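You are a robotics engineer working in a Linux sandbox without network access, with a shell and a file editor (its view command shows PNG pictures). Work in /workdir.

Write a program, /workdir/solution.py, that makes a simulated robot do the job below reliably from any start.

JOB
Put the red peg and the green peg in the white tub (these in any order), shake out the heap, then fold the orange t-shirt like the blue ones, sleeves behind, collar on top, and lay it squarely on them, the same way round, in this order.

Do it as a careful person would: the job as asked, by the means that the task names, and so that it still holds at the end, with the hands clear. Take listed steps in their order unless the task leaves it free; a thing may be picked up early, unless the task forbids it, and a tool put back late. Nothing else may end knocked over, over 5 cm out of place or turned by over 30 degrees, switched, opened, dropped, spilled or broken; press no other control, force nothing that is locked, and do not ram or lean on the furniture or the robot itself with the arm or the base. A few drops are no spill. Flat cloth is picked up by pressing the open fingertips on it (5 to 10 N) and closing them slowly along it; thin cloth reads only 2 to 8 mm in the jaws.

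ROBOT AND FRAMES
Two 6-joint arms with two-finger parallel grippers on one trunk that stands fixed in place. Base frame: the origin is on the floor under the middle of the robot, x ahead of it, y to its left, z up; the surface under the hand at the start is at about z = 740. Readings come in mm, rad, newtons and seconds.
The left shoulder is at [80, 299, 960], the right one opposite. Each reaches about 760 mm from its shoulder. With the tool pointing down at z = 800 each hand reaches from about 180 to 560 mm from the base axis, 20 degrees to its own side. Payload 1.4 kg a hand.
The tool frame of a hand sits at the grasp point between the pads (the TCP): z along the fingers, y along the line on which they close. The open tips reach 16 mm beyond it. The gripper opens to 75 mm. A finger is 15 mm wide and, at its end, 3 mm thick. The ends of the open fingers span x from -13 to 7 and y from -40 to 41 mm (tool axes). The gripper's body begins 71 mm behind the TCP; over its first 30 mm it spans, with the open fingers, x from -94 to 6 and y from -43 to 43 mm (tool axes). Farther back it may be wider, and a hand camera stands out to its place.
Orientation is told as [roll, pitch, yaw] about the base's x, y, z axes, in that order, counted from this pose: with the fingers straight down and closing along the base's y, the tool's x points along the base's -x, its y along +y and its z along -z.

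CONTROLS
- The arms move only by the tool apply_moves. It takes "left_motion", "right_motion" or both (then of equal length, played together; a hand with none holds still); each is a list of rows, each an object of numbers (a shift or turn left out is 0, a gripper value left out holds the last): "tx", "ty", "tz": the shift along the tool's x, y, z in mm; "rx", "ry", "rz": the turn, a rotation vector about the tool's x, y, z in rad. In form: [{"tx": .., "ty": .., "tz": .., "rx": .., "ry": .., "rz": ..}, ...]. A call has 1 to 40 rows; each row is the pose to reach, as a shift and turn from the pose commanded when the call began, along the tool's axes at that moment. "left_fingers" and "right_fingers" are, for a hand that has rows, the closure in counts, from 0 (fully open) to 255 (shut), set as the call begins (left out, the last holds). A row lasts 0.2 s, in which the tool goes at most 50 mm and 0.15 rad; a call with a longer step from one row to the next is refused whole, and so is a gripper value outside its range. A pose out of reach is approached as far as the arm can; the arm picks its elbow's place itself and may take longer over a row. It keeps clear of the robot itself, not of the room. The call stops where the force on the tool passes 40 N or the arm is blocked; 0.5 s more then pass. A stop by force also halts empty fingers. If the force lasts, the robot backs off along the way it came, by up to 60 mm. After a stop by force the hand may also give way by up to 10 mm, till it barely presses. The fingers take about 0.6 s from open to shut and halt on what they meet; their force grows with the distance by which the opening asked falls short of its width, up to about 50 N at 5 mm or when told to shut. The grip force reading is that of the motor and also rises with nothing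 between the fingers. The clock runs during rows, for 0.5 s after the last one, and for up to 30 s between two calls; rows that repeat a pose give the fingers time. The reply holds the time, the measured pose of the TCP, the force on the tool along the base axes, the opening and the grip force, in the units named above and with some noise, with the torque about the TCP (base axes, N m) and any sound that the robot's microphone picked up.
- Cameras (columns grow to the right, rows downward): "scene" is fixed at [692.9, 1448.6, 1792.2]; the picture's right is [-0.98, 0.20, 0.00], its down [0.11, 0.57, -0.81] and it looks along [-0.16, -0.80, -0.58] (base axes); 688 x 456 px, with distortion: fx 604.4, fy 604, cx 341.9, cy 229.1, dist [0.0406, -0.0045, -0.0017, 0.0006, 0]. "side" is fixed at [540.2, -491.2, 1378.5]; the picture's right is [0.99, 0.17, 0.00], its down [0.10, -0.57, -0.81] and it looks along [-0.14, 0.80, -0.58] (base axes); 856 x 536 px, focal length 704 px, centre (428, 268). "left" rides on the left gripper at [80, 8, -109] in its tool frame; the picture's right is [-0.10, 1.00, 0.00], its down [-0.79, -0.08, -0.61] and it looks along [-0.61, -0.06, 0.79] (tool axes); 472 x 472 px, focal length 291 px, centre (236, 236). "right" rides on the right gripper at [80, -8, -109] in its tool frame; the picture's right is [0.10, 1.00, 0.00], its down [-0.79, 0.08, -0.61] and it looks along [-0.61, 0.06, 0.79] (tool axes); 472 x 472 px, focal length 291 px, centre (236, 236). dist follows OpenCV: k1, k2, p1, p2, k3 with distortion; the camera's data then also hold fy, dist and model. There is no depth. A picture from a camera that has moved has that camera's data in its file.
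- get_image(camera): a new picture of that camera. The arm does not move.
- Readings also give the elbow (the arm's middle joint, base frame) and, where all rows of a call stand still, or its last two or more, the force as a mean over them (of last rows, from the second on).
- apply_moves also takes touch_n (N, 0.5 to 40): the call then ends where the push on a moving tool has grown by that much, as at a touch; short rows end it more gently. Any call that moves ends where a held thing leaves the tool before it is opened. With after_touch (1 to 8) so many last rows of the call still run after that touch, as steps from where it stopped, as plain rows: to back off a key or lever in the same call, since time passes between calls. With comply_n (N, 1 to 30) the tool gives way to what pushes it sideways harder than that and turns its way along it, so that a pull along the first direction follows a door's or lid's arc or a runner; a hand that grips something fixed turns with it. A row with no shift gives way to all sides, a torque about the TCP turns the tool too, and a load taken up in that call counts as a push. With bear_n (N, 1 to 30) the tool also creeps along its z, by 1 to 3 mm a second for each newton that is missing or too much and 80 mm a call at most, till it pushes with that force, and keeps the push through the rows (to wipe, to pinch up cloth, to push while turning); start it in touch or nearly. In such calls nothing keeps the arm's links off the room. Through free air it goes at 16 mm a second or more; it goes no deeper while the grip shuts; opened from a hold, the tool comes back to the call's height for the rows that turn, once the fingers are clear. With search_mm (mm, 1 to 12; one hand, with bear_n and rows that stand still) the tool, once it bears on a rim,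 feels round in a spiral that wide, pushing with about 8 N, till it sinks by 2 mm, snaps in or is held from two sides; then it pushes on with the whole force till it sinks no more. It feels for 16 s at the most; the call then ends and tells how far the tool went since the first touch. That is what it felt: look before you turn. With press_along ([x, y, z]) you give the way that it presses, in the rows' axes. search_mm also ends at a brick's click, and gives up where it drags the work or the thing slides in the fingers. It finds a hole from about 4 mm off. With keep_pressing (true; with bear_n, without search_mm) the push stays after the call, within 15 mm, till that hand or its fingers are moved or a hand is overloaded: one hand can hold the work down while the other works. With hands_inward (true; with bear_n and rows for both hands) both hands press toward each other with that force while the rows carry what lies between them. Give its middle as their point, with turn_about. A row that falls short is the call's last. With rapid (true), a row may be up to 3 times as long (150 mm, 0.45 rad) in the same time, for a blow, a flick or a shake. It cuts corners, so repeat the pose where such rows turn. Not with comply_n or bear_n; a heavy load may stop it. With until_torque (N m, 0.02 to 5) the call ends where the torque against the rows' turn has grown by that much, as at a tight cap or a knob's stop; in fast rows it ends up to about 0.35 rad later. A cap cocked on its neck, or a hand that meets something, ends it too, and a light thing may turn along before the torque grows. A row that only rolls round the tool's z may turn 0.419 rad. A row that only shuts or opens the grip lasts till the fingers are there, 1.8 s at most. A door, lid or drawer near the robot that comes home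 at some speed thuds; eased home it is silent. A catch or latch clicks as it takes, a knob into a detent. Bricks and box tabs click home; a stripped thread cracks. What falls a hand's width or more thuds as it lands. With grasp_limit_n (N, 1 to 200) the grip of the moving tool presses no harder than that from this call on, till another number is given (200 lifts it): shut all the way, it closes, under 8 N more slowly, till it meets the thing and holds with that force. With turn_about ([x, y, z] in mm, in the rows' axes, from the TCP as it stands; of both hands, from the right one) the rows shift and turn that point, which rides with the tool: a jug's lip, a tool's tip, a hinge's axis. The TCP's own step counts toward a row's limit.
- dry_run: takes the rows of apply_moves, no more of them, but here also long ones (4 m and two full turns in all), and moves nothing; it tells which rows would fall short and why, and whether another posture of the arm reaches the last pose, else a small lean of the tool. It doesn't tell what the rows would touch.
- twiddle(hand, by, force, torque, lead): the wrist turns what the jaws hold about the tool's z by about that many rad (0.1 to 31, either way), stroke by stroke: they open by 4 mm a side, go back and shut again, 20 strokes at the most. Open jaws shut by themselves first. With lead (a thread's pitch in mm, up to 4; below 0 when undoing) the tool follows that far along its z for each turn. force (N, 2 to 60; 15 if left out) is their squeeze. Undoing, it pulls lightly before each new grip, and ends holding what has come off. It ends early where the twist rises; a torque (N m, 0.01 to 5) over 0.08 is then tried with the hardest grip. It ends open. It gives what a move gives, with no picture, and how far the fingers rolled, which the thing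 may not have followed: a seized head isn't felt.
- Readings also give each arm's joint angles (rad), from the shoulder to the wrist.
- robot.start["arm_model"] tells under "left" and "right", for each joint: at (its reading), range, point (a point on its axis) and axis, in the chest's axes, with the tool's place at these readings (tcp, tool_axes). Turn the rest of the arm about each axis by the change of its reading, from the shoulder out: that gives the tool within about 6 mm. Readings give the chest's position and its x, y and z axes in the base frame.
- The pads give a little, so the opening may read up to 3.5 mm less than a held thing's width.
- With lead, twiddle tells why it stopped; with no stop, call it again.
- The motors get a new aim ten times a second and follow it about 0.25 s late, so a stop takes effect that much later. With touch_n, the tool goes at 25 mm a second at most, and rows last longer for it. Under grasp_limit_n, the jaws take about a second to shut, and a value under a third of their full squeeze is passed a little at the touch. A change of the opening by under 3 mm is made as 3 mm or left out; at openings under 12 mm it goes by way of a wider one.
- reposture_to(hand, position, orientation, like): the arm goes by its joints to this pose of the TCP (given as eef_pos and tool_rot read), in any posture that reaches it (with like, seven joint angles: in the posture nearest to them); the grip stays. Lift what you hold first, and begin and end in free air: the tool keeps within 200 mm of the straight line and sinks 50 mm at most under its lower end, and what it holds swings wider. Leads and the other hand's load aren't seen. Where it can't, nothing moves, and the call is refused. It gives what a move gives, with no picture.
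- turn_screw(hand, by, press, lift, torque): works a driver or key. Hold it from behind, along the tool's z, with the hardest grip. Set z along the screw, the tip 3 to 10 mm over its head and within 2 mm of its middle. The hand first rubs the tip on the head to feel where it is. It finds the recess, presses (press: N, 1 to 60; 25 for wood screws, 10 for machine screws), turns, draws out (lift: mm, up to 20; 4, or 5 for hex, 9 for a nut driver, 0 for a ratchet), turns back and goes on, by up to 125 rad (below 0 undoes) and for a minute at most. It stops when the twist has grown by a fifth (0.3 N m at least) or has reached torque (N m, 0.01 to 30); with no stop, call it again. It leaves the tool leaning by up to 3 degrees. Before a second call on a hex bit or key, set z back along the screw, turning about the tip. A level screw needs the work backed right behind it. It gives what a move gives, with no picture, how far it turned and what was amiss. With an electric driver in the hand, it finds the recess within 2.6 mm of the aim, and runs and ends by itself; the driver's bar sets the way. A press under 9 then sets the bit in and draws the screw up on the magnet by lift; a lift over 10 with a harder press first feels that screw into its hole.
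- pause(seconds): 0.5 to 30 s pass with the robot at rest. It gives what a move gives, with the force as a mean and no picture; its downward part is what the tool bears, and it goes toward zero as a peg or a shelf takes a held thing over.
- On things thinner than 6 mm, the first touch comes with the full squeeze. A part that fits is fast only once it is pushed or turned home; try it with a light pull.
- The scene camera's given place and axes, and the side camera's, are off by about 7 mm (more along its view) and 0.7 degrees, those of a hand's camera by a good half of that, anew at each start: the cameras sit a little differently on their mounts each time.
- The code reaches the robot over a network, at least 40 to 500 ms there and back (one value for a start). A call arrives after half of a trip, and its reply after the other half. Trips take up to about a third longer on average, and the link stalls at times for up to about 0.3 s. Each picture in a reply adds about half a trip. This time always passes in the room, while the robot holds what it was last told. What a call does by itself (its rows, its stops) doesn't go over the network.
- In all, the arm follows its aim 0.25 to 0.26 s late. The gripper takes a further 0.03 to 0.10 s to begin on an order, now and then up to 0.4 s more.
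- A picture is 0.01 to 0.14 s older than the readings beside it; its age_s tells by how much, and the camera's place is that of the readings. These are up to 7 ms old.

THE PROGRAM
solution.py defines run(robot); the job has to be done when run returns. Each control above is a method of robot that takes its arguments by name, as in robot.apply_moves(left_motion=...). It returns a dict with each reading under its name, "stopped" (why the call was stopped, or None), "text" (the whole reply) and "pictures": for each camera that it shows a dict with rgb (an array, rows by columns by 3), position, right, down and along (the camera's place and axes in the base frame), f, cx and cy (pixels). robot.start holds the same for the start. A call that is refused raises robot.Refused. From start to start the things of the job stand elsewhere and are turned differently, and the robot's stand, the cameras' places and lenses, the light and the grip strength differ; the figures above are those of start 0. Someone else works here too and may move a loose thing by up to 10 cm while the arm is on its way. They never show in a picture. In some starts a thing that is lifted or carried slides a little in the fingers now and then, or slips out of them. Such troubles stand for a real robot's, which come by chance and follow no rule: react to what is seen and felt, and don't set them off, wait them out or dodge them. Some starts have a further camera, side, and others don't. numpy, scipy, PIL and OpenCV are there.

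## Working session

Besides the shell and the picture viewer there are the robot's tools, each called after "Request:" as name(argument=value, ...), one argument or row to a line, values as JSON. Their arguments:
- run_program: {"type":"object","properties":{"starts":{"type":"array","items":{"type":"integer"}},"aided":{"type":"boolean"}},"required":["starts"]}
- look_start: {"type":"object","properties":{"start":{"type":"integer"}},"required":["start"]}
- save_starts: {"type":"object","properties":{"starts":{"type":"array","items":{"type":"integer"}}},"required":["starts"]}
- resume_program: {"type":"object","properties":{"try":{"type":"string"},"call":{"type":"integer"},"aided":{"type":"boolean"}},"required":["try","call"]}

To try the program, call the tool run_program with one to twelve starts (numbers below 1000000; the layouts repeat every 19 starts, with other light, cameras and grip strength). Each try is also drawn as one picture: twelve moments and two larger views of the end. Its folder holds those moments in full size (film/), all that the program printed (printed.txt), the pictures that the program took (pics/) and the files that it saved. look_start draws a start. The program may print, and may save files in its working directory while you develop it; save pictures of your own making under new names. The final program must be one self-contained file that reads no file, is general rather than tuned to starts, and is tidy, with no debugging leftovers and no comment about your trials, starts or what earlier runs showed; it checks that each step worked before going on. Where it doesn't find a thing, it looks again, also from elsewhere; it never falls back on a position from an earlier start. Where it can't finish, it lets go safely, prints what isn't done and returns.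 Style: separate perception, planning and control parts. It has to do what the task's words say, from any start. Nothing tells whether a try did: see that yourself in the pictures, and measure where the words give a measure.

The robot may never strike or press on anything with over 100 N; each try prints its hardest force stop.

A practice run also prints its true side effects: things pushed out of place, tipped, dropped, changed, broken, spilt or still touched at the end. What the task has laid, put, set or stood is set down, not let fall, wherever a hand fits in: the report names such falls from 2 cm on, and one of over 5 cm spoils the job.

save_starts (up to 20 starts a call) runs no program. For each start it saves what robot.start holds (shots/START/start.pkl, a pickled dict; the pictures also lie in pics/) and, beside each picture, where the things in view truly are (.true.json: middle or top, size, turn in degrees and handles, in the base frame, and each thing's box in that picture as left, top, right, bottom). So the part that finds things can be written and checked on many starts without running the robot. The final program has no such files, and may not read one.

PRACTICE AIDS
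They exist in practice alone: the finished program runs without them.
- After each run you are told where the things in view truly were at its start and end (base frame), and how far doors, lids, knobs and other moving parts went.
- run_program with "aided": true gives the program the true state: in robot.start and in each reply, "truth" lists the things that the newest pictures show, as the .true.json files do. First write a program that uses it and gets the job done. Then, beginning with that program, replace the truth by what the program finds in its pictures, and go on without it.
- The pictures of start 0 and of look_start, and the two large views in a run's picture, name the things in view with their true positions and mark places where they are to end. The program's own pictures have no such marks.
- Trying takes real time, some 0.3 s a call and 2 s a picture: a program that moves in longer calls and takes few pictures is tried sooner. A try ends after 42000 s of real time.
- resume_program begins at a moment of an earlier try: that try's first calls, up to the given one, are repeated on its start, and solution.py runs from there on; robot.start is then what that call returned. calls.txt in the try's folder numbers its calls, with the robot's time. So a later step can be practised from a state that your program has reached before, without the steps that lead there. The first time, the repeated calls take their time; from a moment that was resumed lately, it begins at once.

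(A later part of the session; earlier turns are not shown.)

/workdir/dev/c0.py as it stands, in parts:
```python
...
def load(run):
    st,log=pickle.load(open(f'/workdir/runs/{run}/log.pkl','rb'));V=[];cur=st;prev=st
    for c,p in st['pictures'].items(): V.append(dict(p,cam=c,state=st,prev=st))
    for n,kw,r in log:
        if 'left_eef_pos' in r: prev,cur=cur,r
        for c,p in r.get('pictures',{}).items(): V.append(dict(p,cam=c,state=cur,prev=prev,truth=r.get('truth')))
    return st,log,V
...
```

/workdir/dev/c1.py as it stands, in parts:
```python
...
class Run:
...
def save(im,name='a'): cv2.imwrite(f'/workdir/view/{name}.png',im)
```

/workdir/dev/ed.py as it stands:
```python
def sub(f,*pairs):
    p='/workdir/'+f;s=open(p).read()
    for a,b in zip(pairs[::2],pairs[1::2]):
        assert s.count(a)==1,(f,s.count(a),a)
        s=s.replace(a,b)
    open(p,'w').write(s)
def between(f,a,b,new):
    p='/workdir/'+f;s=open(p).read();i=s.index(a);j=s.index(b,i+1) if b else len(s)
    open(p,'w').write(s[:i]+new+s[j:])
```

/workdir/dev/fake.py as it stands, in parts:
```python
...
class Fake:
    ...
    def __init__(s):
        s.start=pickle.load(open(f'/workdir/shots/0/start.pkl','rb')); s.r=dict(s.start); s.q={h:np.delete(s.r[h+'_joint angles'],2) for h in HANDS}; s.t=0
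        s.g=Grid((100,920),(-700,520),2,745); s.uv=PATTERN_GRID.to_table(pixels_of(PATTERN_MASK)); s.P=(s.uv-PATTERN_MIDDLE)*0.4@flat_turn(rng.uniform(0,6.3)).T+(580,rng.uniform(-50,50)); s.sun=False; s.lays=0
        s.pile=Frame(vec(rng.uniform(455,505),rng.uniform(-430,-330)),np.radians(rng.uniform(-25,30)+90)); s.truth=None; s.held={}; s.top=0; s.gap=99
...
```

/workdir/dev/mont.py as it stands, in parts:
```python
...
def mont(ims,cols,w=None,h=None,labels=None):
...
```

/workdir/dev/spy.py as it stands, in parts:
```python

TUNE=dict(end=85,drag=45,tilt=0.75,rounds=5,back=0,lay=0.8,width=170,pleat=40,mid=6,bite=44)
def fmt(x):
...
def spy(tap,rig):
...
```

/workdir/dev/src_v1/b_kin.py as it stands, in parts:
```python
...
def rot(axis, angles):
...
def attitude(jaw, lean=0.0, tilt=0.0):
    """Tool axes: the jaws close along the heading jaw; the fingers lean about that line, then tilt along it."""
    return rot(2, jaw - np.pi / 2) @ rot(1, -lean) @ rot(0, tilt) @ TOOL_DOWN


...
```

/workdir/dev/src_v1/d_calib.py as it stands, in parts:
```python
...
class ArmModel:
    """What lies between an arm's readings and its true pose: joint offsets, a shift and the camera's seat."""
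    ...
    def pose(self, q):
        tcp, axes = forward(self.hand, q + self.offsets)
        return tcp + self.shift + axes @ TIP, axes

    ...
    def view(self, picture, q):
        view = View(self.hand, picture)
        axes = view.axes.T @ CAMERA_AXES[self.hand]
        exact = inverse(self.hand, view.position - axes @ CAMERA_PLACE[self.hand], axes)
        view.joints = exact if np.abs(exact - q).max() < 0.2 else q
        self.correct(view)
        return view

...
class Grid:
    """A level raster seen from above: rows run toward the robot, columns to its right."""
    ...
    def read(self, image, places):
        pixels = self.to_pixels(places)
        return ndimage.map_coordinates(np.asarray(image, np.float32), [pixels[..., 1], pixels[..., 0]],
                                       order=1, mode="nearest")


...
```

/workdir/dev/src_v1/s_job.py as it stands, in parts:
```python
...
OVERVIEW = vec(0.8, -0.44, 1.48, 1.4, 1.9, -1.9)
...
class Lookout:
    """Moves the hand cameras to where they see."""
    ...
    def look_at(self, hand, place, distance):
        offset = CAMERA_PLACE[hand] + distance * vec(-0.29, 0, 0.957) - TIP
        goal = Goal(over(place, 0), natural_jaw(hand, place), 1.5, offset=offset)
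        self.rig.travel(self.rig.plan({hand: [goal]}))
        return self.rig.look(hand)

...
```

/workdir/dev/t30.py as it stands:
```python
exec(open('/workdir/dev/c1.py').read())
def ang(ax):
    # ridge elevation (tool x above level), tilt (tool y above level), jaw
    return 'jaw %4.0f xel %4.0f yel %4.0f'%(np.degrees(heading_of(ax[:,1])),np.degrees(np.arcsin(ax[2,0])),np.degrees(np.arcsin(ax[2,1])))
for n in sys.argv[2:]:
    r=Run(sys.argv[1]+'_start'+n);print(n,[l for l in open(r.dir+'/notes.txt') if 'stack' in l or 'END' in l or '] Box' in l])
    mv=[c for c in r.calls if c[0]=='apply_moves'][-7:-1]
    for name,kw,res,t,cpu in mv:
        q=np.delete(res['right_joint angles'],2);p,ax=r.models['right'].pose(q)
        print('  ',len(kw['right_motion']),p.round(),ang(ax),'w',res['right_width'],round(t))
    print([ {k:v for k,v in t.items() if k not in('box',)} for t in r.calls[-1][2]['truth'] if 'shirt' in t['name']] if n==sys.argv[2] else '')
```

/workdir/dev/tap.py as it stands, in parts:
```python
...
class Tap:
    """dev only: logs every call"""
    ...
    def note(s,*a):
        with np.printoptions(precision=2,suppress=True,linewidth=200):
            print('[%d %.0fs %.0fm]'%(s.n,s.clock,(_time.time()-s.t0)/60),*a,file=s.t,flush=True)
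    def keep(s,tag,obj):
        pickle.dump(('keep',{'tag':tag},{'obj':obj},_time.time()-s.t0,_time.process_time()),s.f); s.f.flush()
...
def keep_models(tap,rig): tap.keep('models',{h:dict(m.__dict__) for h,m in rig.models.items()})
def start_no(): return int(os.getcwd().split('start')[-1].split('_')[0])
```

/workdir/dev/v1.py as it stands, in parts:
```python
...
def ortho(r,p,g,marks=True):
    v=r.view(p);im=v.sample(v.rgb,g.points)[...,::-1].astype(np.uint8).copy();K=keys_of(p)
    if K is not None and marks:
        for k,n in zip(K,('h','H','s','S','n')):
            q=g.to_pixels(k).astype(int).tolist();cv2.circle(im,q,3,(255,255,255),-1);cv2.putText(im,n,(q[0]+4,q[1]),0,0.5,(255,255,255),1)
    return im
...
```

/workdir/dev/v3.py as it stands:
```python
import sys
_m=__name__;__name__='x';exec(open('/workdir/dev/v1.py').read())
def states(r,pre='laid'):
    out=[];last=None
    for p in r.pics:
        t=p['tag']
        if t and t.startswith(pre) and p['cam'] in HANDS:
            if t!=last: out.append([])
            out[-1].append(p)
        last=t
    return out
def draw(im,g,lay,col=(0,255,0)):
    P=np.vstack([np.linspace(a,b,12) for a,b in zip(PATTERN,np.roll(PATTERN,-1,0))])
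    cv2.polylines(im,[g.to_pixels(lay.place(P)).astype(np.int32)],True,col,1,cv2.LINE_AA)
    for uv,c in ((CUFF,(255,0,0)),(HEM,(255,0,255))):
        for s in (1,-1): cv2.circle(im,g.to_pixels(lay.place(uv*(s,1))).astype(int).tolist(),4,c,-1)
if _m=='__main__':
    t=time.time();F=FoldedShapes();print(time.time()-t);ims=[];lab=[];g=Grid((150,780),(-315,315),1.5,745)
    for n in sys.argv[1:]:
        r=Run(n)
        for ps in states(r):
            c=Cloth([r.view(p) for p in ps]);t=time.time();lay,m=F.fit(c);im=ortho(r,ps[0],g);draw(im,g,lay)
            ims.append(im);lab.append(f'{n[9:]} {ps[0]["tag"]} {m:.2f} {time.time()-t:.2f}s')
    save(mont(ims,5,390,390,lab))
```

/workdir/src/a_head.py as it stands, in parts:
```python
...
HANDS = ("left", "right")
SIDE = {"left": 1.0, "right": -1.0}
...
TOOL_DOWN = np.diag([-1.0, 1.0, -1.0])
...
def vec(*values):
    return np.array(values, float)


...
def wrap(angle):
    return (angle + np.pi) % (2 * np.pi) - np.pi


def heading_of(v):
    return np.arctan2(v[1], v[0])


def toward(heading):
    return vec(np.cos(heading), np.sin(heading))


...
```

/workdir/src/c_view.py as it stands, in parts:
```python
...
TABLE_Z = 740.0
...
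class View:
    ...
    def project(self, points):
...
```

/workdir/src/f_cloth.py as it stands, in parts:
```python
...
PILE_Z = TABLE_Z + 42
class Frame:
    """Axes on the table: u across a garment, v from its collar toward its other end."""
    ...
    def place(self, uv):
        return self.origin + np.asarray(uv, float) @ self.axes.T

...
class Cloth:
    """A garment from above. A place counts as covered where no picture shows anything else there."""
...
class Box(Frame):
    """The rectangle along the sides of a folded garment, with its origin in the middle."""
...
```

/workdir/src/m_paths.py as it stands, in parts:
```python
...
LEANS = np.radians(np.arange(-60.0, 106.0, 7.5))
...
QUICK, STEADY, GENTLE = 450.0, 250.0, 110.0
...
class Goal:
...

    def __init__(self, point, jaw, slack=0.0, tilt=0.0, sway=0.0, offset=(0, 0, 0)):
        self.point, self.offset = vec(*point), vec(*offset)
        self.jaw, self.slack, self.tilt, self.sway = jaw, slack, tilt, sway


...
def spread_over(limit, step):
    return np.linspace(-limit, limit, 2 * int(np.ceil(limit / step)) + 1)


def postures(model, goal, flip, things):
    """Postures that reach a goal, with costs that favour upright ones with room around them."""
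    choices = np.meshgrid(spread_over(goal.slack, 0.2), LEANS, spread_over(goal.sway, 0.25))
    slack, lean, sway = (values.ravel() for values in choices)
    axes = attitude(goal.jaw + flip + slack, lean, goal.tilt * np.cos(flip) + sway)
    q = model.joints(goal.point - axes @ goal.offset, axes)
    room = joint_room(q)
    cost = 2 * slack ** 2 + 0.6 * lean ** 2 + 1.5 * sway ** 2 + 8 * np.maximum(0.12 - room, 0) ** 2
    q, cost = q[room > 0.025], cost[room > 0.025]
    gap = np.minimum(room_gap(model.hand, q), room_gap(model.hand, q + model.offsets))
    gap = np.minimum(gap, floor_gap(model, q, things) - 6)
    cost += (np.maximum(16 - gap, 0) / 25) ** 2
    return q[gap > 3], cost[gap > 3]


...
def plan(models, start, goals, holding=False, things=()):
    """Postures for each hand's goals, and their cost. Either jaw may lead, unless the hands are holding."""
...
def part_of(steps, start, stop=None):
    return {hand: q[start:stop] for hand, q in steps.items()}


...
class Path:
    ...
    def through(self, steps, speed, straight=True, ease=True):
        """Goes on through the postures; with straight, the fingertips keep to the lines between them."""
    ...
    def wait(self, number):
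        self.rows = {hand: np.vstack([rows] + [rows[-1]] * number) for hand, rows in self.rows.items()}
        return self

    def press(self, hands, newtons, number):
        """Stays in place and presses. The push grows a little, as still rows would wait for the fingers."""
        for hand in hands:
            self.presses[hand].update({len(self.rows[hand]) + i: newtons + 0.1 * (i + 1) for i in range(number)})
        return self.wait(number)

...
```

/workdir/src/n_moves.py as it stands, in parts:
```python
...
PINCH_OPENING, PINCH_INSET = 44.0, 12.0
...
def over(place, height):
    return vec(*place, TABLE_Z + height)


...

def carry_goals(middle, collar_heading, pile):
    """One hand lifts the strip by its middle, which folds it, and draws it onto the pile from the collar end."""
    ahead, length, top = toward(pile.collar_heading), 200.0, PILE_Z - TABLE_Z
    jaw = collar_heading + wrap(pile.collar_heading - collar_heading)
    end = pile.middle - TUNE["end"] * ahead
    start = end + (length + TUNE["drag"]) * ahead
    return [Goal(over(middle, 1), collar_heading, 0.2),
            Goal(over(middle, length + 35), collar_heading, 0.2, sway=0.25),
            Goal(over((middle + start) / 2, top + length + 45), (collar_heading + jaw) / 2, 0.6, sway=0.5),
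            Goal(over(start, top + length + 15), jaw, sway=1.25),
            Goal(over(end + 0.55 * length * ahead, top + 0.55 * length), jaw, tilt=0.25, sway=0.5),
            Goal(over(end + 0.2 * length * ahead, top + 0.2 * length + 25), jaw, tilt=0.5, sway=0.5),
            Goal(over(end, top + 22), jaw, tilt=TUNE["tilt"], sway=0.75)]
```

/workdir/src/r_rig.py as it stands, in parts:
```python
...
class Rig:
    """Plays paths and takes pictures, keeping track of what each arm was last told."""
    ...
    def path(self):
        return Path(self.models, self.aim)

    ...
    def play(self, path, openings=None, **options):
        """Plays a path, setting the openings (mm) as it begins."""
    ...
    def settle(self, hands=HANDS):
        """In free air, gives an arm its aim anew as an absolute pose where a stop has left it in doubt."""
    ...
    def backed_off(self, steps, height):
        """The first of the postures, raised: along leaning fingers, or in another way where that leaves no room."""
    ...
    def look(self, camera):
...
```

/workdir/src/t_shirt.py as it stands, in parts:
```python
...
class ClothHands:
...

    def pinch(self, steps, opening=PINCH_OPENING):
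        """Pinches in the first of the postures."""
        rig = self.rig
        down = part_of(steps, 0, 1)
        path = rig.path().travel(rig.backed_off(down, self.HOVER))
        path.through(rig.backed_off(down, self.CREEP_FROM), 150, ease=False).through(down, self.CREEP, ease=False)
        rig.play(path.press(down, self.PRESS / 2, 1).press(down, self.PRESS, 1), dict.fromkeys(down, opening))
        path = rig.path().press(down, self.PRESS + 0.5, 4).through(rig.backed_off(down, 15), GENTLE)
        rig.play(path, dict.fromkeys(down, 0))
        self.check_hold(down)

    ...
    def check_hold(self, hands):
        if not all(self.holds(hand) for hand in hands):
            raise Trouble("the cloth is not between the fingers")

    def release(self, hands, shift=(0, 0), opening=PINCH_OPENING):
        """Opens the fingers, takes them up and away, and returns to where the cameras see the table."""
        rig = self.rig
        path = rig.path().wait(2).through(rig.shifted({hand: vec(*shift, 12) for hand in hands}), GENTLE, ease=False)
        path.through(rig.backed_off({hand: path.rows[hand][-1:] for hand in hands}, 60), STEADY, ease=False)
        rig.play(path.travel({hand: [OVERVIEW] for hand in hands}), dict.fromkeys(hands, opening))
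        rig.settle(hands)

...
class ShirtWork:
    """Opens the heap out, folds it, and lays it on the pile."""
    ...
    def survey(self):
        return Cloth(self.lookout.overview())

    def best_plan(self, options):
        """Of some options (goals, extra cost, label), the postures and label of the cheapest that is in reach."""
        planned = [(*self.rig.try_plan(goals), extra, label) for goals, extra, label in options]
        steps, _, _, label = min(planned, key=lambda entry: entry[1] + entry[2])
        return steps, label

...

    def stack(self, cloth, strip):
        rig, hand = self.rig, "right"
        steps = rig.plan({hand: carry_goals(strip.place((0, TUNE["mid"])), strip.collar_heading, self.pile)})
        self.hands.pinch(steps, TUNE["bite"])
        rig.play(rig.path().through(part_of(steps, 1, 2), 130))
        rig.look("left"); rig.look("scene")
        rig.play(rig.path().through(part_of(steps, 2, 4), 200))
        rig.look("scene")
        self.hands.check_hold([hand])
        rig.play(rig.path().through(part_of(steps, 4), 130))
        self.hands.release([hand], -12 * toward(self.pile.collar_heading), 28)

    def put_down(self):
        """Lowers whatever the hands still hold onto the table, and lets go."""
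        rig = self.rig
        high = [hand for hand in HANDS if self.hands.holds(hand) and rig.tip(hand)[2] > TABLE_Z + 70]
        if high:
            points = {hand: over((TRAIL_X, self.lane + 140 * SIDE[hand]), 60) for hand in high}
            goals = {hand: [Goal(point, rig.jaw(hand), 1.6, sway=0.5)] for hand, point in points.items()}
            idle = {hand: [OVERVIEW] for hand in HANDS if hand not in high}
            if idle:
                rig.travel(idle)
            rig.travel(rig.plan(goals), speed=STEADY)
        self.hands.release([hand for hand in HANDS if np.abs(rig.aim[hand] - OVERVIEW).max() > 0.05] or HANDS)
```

View /workdir/runs/009_start26/film.png

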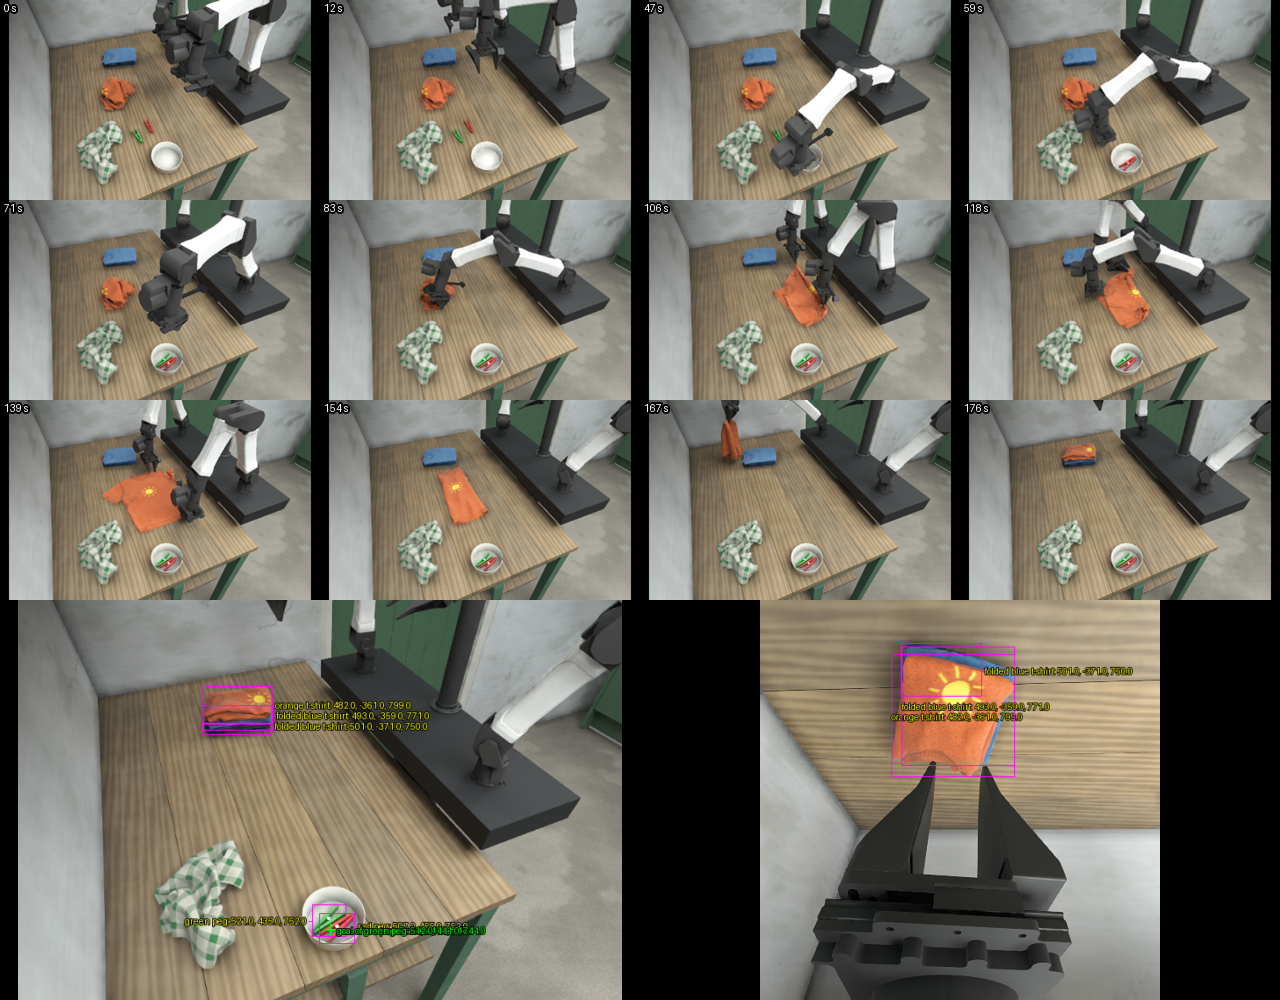

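```bash
cd /workdir && python3 - <<'E'
import sys;sys.path.insert(0,'dev')
from ed import *
sub('src/b_kin.py','''    """Tool axes: the jaws close along the heading jaw; the fingers lean about that line, then tilt along it."""
    return rot(2, jaw - np.pi / 2) @ rot(1, -lean) @ rot(0, tilt) @ TOOL_DOWN''','''    """Tool axes: the jaws close along a line with the heading jaw that rises by tilt; the fingers lean about it."""
    return rot(2, jaw - np.pi / 2) @ rot(0, tilt) @ rot(1, -lean) @ TOOL_DOWN''')
sub('src/m_paths.py','''    def __init__(self, point, jaw, slack=0.0, tilt=0.0, sway=0.0, offset=(0, 0, 0)):
        self.point, self.offset = vec(*point), vec(*offset)
''','''    def __init__(self, point, jaw, slack=0.0, tilt=0.0, sway=0.0, leans=LEANS, offset=(0, 0, 0)):
        self.point, self.offset, self.leans = vec(*point), vec(*offset), leans
''','spread_over(goal.slack, 0.2), LEANS,','spread_over(goal.slack, 0.2), goal.leans,')
between('src/n_moves.py','def carry_goals',None,'''def carry_goals(middle, collar_heading, pile, lean):
    """One hand lifts the strip by its middle, which folds it, and draws it onto the pile from the collar end.

    The fingers keep their lean, so that the fold stays level."""
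    ahead, length, top = toward(pile.collar_heading), 200.0, PILE_Z - TABLE_Z
    jaw = collar_heading + wrap(pile.collar_heading - collar_heading)
    end = pile.middle - TUNE["end"] * ahead
    start = over(end + (length + TUNE["drag"]) * ahead, top + length + 15)
    lifted = over(middle + TUNE["peel"] * toward(collar_heading), length + 35)
    goal = functools.partial(Goal, leans=[lean])
    goals = [goal(over(middle, 1), collar_heading), goal(lifted, collar_heading, sway=0.25)]
    for share in (0.33, 0.67):
        goals.append(goal(lifted + share * (start - lifted) + vec(-30, 0, 35),
                          collar_heading + share * (jaw - collar_heading), 0.4, sway=0.5))
    return goals + [goal(start, jaw, sway=1.25),
                    goal(over(end + 0.55 * length * ahead, top + 0.55 * length), jaw, tilt=0.25, sway=0.5),
                    goal(over(end + 0.2 * length * ahead, top + 0.2 * length + 25), jaw, tilt=0.5, sway=0.5),
                    goal(over(end, top + 22), jaw, tilt=TUNE["tilt"], sway=0.75)]
''')
between('src/t_shirt.py','    def stack(','    def put_down','''    def stack(self, cloth, strip):
        rig, hand = self.rig, "right"
        middle = strip.place((0, TUNE["mid"]))
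        steps, _ = self.best_plan([({hand: carry_goals(middle, strip.collar_heading, self.pile, lean)}, 0, lean)
                                   for lean in spread_over(0.6, 0.12)])
        self.hands.pinch(steps, TUNE["bite"])
        rig.play(rig.path().through(part_of(steps, 1, 2), TUNE["rise"]))
        rig.look("left"); rig.look("scene")
        rig.play(rig.path().through(part_of(steps, 2, 5), 200))
        rig.look("scene")
        self.hands.check_hold([hand])
        rig.play(rig.path().through(part_of(steps, 5), 130))
        rig.look("right")
        self.hands.release([hand], -12 * toward(self.pile.collar_heading), 28)

''')
sub('dev/spy.py','bite=44)','bite=44,peel=0,rise=130)')
E
cat > dev/e6.py <<'E'
def resumed(tap,rig,src):
    f=open(f'/workdir/runs/{src}_start{start_no()}/log2.pkl','rb')
    while True:
        name,kw,r,*_=pickle.load(f)
        if name=='keep' and kw['tag']=='models':
            for h in HANDS: rig.models[h].__dict__.update(r['obj'][h])
            break
    keep_models(tap,rig); rig.settle()
    line=[l for l in open(f'/workdir/runs/{src}_start{start_no()}/notes.txt')]
    x,y,w,l,a=map(float,re.findall(r'-?[\d.]+',[l for l in line if '] Box' in l][0].split('Box')[1])[:5])
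    pile=Box.__new__(Box); Frame.__init__(pile,vec(x,y),np.radians(a+90)); pile.middle=pile.origin; pile.size=vec(w,l); pile.collar_heading=np.radians(a)
    return pile
def run(robot):
    tap=Tap(robot); rig=Rig(tap); look=Lookout(rig); n=start_no(); spy(tap,rig)
    TUNE.update(bite=62,end=92); tap.note(TUNE)
    try:
        pile=resumed(tap,rig,'009'); rig.things={'pile':(pile.middle,155)}
        w=ShirtWork(rig,look,0,pile)
        cloth=w.survey(); w.stack(cloth,Box(cloth,np.pi/2*np.sign(cloth.print_place[1]-cloth.middle[1])))
        tap.keep('tag','end'); v=look.look_at('right',pile.middle,480); tap.note('END',fmt(Box(Cloth([v],z=PILE_Z+10),pile.collar_heading)))
    except Exception:
        tap.note(traceback.format_exc()[-700:]); print('EXC')
E
dev/build.sh dev/spy.py dev/e5.py && for n in 1 2 3 4; do L=420 python3 dev/fake.py $n; done; dev/build.sh dev/spy.py dev/e6.py; tail -15 runs/009_start31/calls.txt | cut -c1-150
```

```text
ROOM 50 -3.921853852138611
ROOM 54 -0.30199305998743853
S4 Cloth(1392 sun) 
[35 76s 0m] tuck_sides Cloth(1392 sun) Frame([ 469. -202.] 6)
[37 82s 0m]   pinched ('l', [337, 197], 'jaw', 6, 'w', 4) ('r', [378, -178], 'jaw', -174, 'w', 4)
[43 93s 0m] S5 Cloth(718 sun) 
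[43 93s 0m] stack Cloth(718 sun) Box([477.  13.] [171. 422.] -89 over 2 fill 1.00)
[45 99s 0m]   pinched ('r', [477, 19], 'jaw', 90, 'w', 4)
[55 116s 0m] END Box([ 464. -336.] [179. 218.] -7 over 2 fill 0.93)
 4
ROOM 62 -2.483993720268529
ROOM 82 -0.18368922352391337
 Cloth(1380 sun) 
[38 88s 0m] tuck_sides Cloth(1380 sun) Frame([458. 180.] 176)
[40 93s 0m]   pinched ('l', [368, 149], 'jaw', -3, 'w', 4) ('r', [347, -224], 'jaw', 177, 'w', 4)
[46 104s 0m] S5 Cloth(718 sun) 
[46 104s 0m] stack Cloth(718 sun) Box([477. -31.] [171. 422.] 89 over 2 fill 1.00)
[48 111s 0m]   pinched ('r', [477, -37], 'jaw', 90, 'w', 4)
[58 129s 0m] END Box([ 497. -422.] [179. 218.] 8 over 1 fill 0.97)
 4
ROOM 60 -3.92260675069312
ROOM 64 -2.5251889376951624
 S3 Cloth(1387 sun) 
[28 69s 0m] tuck_sides Cloth(1387 sun) Frame([452. 219.] 174)
[30 75s 0m]   pinched ('l', [361, 194], 'jaw', -5, 'w', 4) ('r', [325, -182], 'jaw', 175, 'w', 4)
[36 86s 0m] S4 Cloth(718 sun) 
[36 86s 0m] stack Cloth(718 sun) Box([477.  11.] [170. 422.] 90 over 2 fill 1.00)
[38 92s 0m]   pinched ('r', [477, 5], 'jaw', 90, 'w', 4)
[48 112s 0m] END Box([ 496. -373.] [179. 218.] -20 over 2 fill 0.98)
 4
ROOM 59 -2.4839937202647207
ROOM 78 -2.1168933083982893
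S4 Cloth(1375 sun) 
[38 81s 0m] tuck_sides Cloth(1375 sun) Frame([451. 181.] 175)
[40 87s 0m]   pinched ('l', [361, 155], 'jaw', -5, 'w', 4) ('r', [331, -222], 'jaw', 175, 'w', 4)
[46 97s 0m] S5 Cloth(718 sun) 
[46 97s 0m] stack Cloth(718 sun) Box([477. -31.] [170. 422.] 89 over 2 fill 1.00)
[48 104s 0m]   pinched ('r', [477, -37], 'jaw', 90, 'w', 4)
[58 123s 0m] END Box([ 506. -423.] [179. 219.] 8 over 1 fill 0.97)
 4
83 166.9 s apply_moves
84 173.0 s apply_moves
85 173.4 s get_image
86 174.0 s get_image
87 178.7 s apply_moves
88 181.1 s apply_moves
89 183.9 s apply_moves
90 184.2 s get_image
91 184.9 s get_image
92 188.2 s apply_moves
93 188.6 s get_image
94 192.3 s apply_moves
95 198.7 s apply_moves
96 202.0 s apply_moves
97 202.4 s get_image
```

Request:
resume_program(
  try="009_start31",
  call=86,
  aided=true,
)

```text
start 31: the program ran to its end; ended at 206 s after 17 calls; force stops 0; side effects: none; picture: runs/010_start31/film.png
truly, at the start (base frame, mm): red peg middle [469.0, 265.0, 748.0], turned -109.0 degrees; peg tub top [533.0, 414.0, 744.0], turned -75.0 degrees; green peg middle [571.0, 254.0, 748.0], turned -70.0 degrees; orange t-shirt middle [582.0, -11.0, 767.0], its own corners (two of the hem, then the upper outer ends) [[598.0, -42.0, 745.0], [603.0, -15.0, 741.0], [671.0, 49.0, 741.0], [486.0, -34.0, 742.0]], the middle of its top edge [570.0, 34.0, 743.0], 22% lying open; white tub middle [533.0, 414.0, 763.0], turned -75.0 degrees
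truly, at the end (base frame, mm): red peg middle [540.0, 429.0, 752.0], turned -177.0 degrees; peg tub top [539.0, 415.0, 744.0], turned -81.0 degrees; green peg middle [546.0, 398.0, 752.0], turned -172.0 degrees; orange t-shirt middle [488.0, -406.0, 801.0], its own corners (two of the hem, then the upper outer ends) [[536.0, -352.0, 783.0], [553.0, -473.0, 788.0], [516.0, -427.0, 803.0], [617.0, -332.0, 756.0]], the middle of its top edge [572.0, -408.0, 783.0], 26% lying open; folded blue t-shirt middle [481.0, -399.0, 771.0], turned -97.0 degrees; folded blue t-shirt middle [490.0, -414.0, 750.0], turned -99.0 degrees
```

```bash
cd /workdir; ls runs | tail -3
```

```text
009_start34
009_start35
010_start31
```

```bash
cd /workdir; cat runs/010_start31/notes.txt; ls runs/010_start31/pics; cat > dev/v6.py <<'E'
import sys
__name__='x';exec(open('/workdir/dev/v4.py').read())
ims=[];lab=[]
def crop(r,p,pt,mm):
    v=r.view(p);R=int(min(mm*v.focal[0]/np.linalg.norm(pt-v.position),200));u,w=np.clip(v.project(pt).astype(int),R,np.array(v.rgb.shape[1::-1])-R);return v.rgb[max(w-R,0):w+R,max(u-R,0):u+R,::-1]
cols=0
for n in sys.argv[1:]:
    r=Run(n);tags=[p['tag'] for p in r.pics if (p['tag'] or '').startswith('x')];row=[]
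    for p in r.pics:
        if p['tag']==tags[-1]:
            t=vec(*p['state']['right_eef_pos']);t[2]=max(t[2]-110,780);row.append(crop(r,p,t,170))
    e=[p for p in r.pics if p['tag']=='end']
    if e: m=Cloth([r.view(e[-1])],z=795).middle;row.append(ortho(r,e[-1],Grid((m[0]-170,m[0]+170),(m[1]-170,m[1]+170),1,790),False))
    cols=cols or len(row);row=(row+[row[0]*0]*cols)[:cols];ims+=row;lab+=[n]+['']*(cols-1)
save(mont(ims,min(cols,6),280,280,lab))
E
python3 dev/v6.py 010_start31; python3 dev/t30.py 010 31
```

```text
[0 174s 0m] {'end': 92, 'drag': 45, 'tilt': 0.75, 'rounds': 5, 'back': 0, 'lay': 0.8, 'width': 170, 'pleat': 40, 'mid': 6, 'bite': 62, 'peel': 0, 'rise': 130}
[5 178s 0m] S1 Cloth(723 sun) (0.47, 779.0)
[5 178s 0m] stack Cloth(723 sun) Box([487. -34.] [177. 434.] 90 over 7 fill 0.94)
[7 185s 1m]   pinched ('r', [487, -40], 'jaw', 91, 'w', 4.3)
[17 205s 3m] END Box([ 486. -400.] [187. 222.] -12 over 12 fill 0.81)
109_right.json
109_right.png
114_left.json
114_left.png
115_right.json
115_right.png
120_left.json
120_left.png
121_scene.json
121_scene.png
123_scene.json
123_scene.png
125_right.json
125_right.png
129_right.json
129_right.png
31 ['[5 178s 0m] stack Cloth(723 sun) Box([487. -34.] [177. 434.] 90 over 7 fill 0.94)\n', '[17 205s 3m] END Box([ 486. -400.] [187. 222.] -12 over 12 fill 0.81)\n']
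   16 [487. -38. 745.] jaw   91 xel  -20 yel    1 w 62.1 18
   5 [482. -39. 750.] jaw   91 xel  -20 yel    0 w 4.3 42
   9 [487. -43. 965.] jaw   91 xel  -19 yel   14 w 4.3 74
   11 [ 618. -416.  991.] jaw   -7 xel  -18 yel   28 w 4.1 116
   13 [ 382. -388.  806.] jaw   -7 xel  -18 yel   29 w 4.1 156
   22 [ 302. -188. 1213.] jaw -114 xel   26 yel  -34 w 28.1 186
[{'name': 'orange t-shirt', 'centre': [488.0, -406.0, 801.0], 'corners': [[396.0, -352.0, 792.0], [363.0, -459.0, 789.0], [555.0, -501.0, 792.0], [618.0, -316.0, 762.0]], 'top_z': 836.0, 'own_corners': [[536.0, -352.0, 783.0], [553.0, -473.0, 788.0], [516.0, -427.0, 803.0], [617.0, -332.0, 756.0]], 'lies_open': 0.26, 'neck': [572.0, -408.0, 783.0]}, {'name': 'folded blue t-shirt', 'centre': [481.0, -399.0, 771.0], 'size': [189.0, 229.0, 21.0], 'yaw': -97.0, 'tilt': 0, 'foot_top_z': [761.0, 782.0]}, {'name': 'folded blue t-shirt', 'centre': [490.0, -414.0, 750.0], 'size': [189.0, 229.0, 21.0], 'yaw': -99.0, 'tilt': 0, 'foot_top_z': [738.0, 762.0]}]
```

View /workdir/view/a.png

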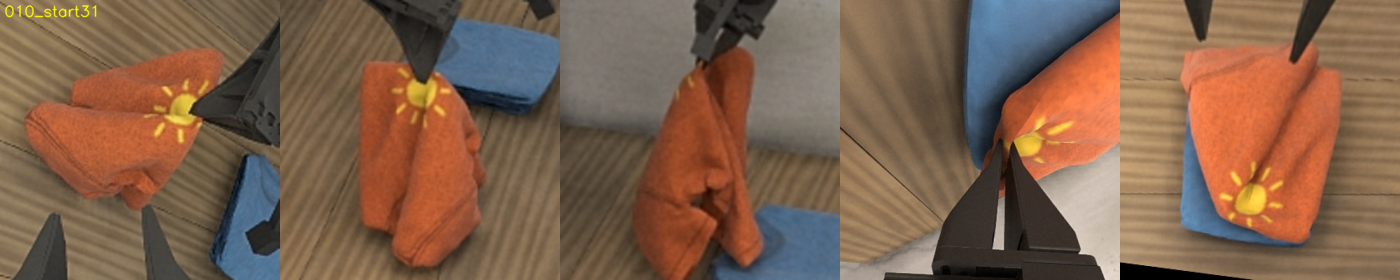

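```bash
cd /workdir && python3 - <<'E'
import sys;sys.path.insert(0,'dev')
from ed import *
sub('src/n_moves.py','toward(pile.collar_heading), 200.0,','toward(pile.collar_heading), TUNE["length"],')
sub('src/t_shirt.py','''    def pinch(self, steps, opening=PINCH_OPENING):''','''    def pinch(self, steps, opening=PINCH_OPENING, gathers=0):''',
'''        path = rig.path().press(down, self.PRESS + 0.5, 4).through''','''        for _ in range(gathers):
            path = rig.path().press(down, self.PRESS + 0.5, 4).through(rig.backed_off(down, TUNE["ruck"]), GENTLE)
            rig.play(path, dict.fromkeys(down, 0))
            rig.look("left")
            path = rig.path().wait(2).through(down, GENTLE)
            rig.play(path.press(down, self.PRESS / 2, 1).press(down, self.PRESS, 1), dict.fromkeys(down, opening))
            rig.look("left")
        path = rig.path().press(down, self.PRESS + 0.5, 4).through''',
'''self.hands.pinch(steps, TUNE["bite"])''','''self.hands.pinch(steps, TUNE["bite"], TUNE["gathers"])
        rig.look("left")''')
sub('dev/spy.py','peel=0,','peel=0,length=200,ruck=30,gathers=0,')
sub('dev/e6.py','TUNE.update(bite=62,end=92)','TUNE.update(bite=75,end=50,length=155,gathers=1,tilt=1.0)')
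E
dev/build.sh dev/spy.py dev/e6.py
```

```text
(no output)
```

Request:
resume_program(
  try="009_start31",
  call=86,
  aided=true,
)

```text
start 31: the program ran to its end; ended at 213 s after 22 calls; force stops 0; side effects: none; picture: runs/011_start31/film.png
truly, at the start (base frame, mm): red peg middle [469.0, 265.0, 748.0], turned -109.0 degrees; peg tub top [533.0, 414.0, 744.0], turned -75.0 degrees; green peg middle [571.0, 254.0, 748.0], turned -70.0 degrees; orange t-shirt middle [582.0, -11.0, 767.0], its own corners (two of the hem, then the upper outer ends) [[598.0, -42.0, 745.0], [603.0, -15.0, 741.0], [671.0, 49.0, 741.0], [486.0, -34.0, 742.0]], the middle of its top edge [570.0, 34.0, 743.0], 22% lying open; white tub middle [533.0, 414.0, 763.0], turned -75.0 degrees
truly, at the end (base frame, mm): red peg middle [540.0, 429.0, 752.0], turned -177.0 degrees; peg tub top [539.0, 415.0, 744.0], turned -81.0 degrees; green peg middle [546.0, 398.0, 752.0], turned -172.0 degrees; orange t-shirt middle [488.0, -399.0, 802.0], its own corners (two of the hem, then the upper outer ends) [[538.0, -309.0, 785.0], [576.0, -458.0, 792.0], [519.0, -358.0, 812.0], [489.0, -446.0, 798.0]], the middle of its top edge [592.0, -439.0, 803.0], 23% lying open; folded blue t-shirt middle [481.0, -399.0, 771.0], turned -97.0 degrees; folded blue t-shirt middle [490.0, -414.0, 750.0], turned -99.0 degrees
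```

```bash
cd /workdir; cat runs/011_start31/notes.txt; python3 dev/v6.py 011_start31; python3 dev/t30.py 011 31 | head -7
```

```text
[0 174s 0m] {'end': 50, 'drag': 45, 'tilt': 1.0, 'rounds': 5, 'back': 0, 'lay': 0.8, 'width': 170, 'pleat': 40, 'mid': 6, 'bite': 75, 'peel': 0, 'length': 155, 'ruck': 30, 'gathers': 1, 'rise': 130}
[5 178s 0m] S1 Cloth(723 sun) (0.47, 779.0)
[5 178s 0m] stack Cloth(723 sun) Box([495. -34.] [176. 434.] 88 over 11 fill 0.95)
[11 192s 1m]   pinched ('r', [494, -40], 'jaw', 88, 'w', 4.9)
[22 212s 5m] END Box([ 493. -402.] [195. 187.] -34 over 12 fill 0.85)
31 ['[5 178s 0m] stack Cloth(723 sun) Box([495. -34.] [176. 434.] 88 over 11 fill 0.95)\n', '[22 212s 5m] END Box([ 493. -402.] [195. 187.] -34 over 12 fill 0.85)\n']
   6 [493. -38. 747.] jaw   88 xel  -13 yel    1 w 74.8 52
   5 [491. -36. 753.] jaw   88 xel  -13 yel    1 w 4.9 81
   7 [493. -43. 919.] jaw   88 xel  -12 yel   13 w 4.9 120
   11 [ 613. -414.  945.] jaw   -6 xel  -13 yel   27 w 4.6 200
   10 [ 424. -394.  803.] jaw   -6 xel  -11 yel   43 w 4.6 272
   22 [ 300. -188. 1213.] jaw -114 xel   26 yel  -34 w 27.8 315
```

View /workdir/view/a.png

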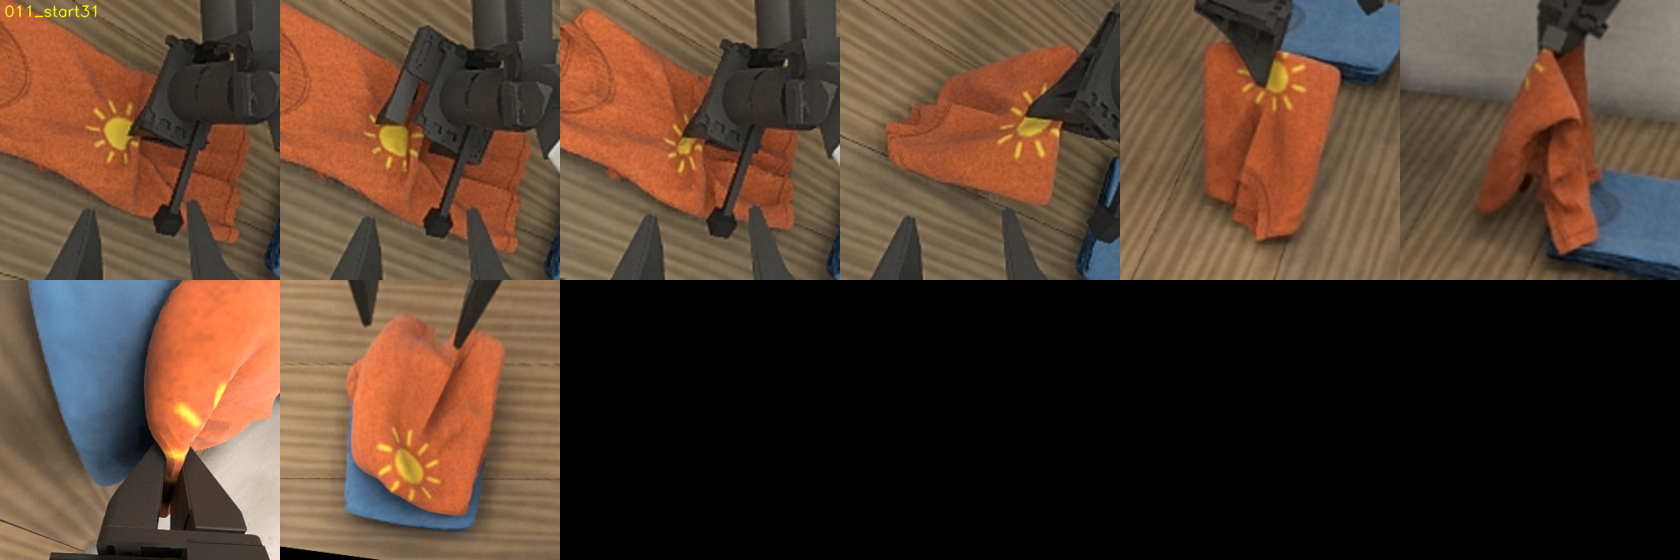

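```bash
cd /workdir && cp -r src dev/src_v2 && python3 - <<'E'
import sys;sys.path.insert(0,'dev')
from ed import *
sub('src/m_paths.py','leans=LEANS, offset','lean=0.0, offset','self.offset, self.leans = vec(*point), vec(*offset), leans','self.offset, self.lean = vec(*point), vec(*offset), lean',
 'goal.leans,','LEANS,','0.6 * lean ** 2','0.6 * (lean - goal.lean * np.cos(flip)) ** 2')
between('src/n_moves.py','def carry_goals',None,'''def carry_goals(strip, pile, slant):
    """Both hands lift the strip across its middle, which folds it, and lay it on the pile from the collar end on.

    With a slant, it is rolled down from its far left corner, so that the left hand need not reach as far."""
    half, length, top = strip.size[0] / 2 - TUNE["inset"], TUNE["length"], PILE_Z - TABLE_Z
    middle = strip.place((0, TUNE["mid"]))
    swing = wrap(pile.collar_heading + slant - strip.collar_heading)
    jaw = strip.collar_heading + swing
    corner = pile.place((-half, TUNE["end"] - length))
    ends = {hand: pile.place((SIDE[hand] * half, TUNE["end"])) for hand in HANDS}
    corner = ends["left"] + length * toward(pile.collar_heading)
    tracks = {}
    for hand, end in ends.items():
        way = (corner - end) @ toward(jaw)
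        tracks[hand] = [over(end + (share * way + drag) * toward(jaw), top + share * way + lift)
                        for share, drag, lift in ((1, TUNE["drag"], 20), (0.55, 0, 5), (0.2, 0, 20), (0, 0, 22))]
    start = (tracks["left"][0] + tracks["right"][0]) / 2
    goals = {}
    for hand, side in SIDE.items():
        goal = functools.partial(Goal, lean=0.3 + 0.4 * side)
        place = middle + side * half * strip.axes[:, 0]
        goals[hand] = [goal(over(place, 1), strip.collar_heading, 0.2),
                       goal(over(place, length + 30), strip.collar_heading, 0.4, sway=0.5)]
        for share in (0.33, 0.67):
            heading, roll = strip.collar_heading + share * swing, share * slant
            centre = (1 - share) * over(middle, top + length + 40) + share * start + vec(-20, 0, 10)
            across = vec(*toward(heading + np.pi / 2) * np.cos(roll), -np.sin(roll))
            goals[hand].append(goal(centre + side * half * across, heading, 0.8, sway=0.5))
        for point, turned, tilt in zip(tracks[hand], (0, 0.3, 0.7, 1), (0, 0.25, 0.5, TUNE["tilt"])):
            goals[hand].append(goal(point, jaw - turned * slant, 0.8, tilt, 0.75))
    return goals
''')
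sub('src/n_moves.py','''    corner = pile.place((-half, TUNE["end"] - length))\n''','')
E
ls shots | tr '\n' ' '; cat > dev/t31.py <<'E'
exec(open('/workdir/dev/c1.py').read())
TUNE=dict(inset=20,length=200,mid=6,end=95,drag=35,tilt=0.75)
def mk(x,y,a,w,l):
    p=Box.__new__(Box); Frame.__init__(p,vec(x,y),np.radians(a+90)); p.middle=p.origin; p.size=vec(w,l); p.collar_heading=np.radians(a); return p
P=[]
for n in range(19):
    for f in glob.glob(f'/workdir/shots/{n}/pics/*.true.json'):
        t=[t for t in (lambda j:j if isinstance(j,list) else j.get('things',[]))(json.load(open(f))) if 'blue' in t['name'] and t['centre'][2]>765]
        if t: P.append((*t[0]['centre'][:2],t[0]['yaw']+90));break
def ang(h,q,jaw):
    ax=models[h].pose(q)[1];s=np.sign(ax[:2,1]@toward(jaw));ax=ax*(s,s,1)
    return '%3.0f/%3.0f/%3.0f'%(np.degrees(wrap(heading_of(ax[:,1])-jaw)),np.degrees(np.arctan2(-ax[2,0],-ax[2,2])),np.degrees(np.arcsin(ax[2,1])))
models={h:ArmModel(h) for h in HANDS}
if __name__=='__main__':
  for x,y,a in P[:int(sys.argv[1])]:
    pile=mk(x-7,y,a,174,212)
    for c in (90,-90):
        for slant in (0,0.15,0.3,0.45,0.6):
            g=carry_goals(mk(float(sys.argv[2]),-10,c,174,430),pile,slant)
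            st,cost=plan(models,{h:OVERVIEW for h in HANDS},g,False,((pile.middle,155),))
            if st: break
        print('%d %d %3d %3d'%(x,y,a,c),slant,'%.2f'%cost,*([] if not st else [h[0]+' '+' '.join(ang(h,st[h][i],g[h][i].jaw) for i in (0,1,4,7)) for h in HANDS]))
E
time python3 dev/t31.py 19 480
```

```text
0 1 10 11 12 13 14 15 16 17 18 19 2 3 4 5 6 7 8 9 464 -398  30  90 0.6 inf
464 -398  30 -90 0.6 inf
464 -374 -13  90 0.6 inf
464 -374 -13 -90 0.6 inf
481 -371  10  90 0.45 1.75 l  11/ 30/  0  11/ 45/ -0 -46/ 30/ 43 -23/ 45/ 57 r   0/ 22/ -0   0/ 30/ 14  11/ 38/ 14   0/-15/ 43
481 -371  10 -90 0.6 inf
479 -355   7  90 0.45 1.70 l  11/ 30/  0  11/ 45/ -0 -34/ 45/ 43 -23/ 45/ 57 r   0/ 22/ -0   0/ 30/ 14   0/ 23/ 29   0/-15/ 43
479 -355   7 -90 0.6 inf
475 -374  -4  90 0.6 inf
475 -374  -4 -90 0.6 inf
477 -338  -1  90 0.6 1.62 l  11/ 30/  0  11/ 45/ -0 -34/ 38/ 43 -11/ 45/ 57 r   0/ 22/ -0   0/ 30/ 14   0/ 15/ 29   0/-15/ 43
477 -338  -1 -90 0.6 inf
462 -321 -15  90 0.45 1.43 l  11/ 30/  0  11/ 45/ -0 -11/ 45/ 43 -11/ 38/ 43 r   0/ 22/ -0   0/ 30/ 14   0/ 15/ 29   0/ -0/ 29
462 -321 -15 -90 0.6 inf
464 -368  -6  90 0.6 inf
464 -368  -6 -90 0.6 inf
460 -374   0  90 0.6 1.69 l  11/ 30/  0  11/ 45/ -0 -46/ 30/ 43 -23/ 37/ 43 r   0/ 22/ -0   0/ 30/ 14   0/ 15/ 29   0/-15/ 43
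460 -374   0 -90 0.6 inf
real	0m5.315s
user	0m5.318s
sys	0m0.108s
```

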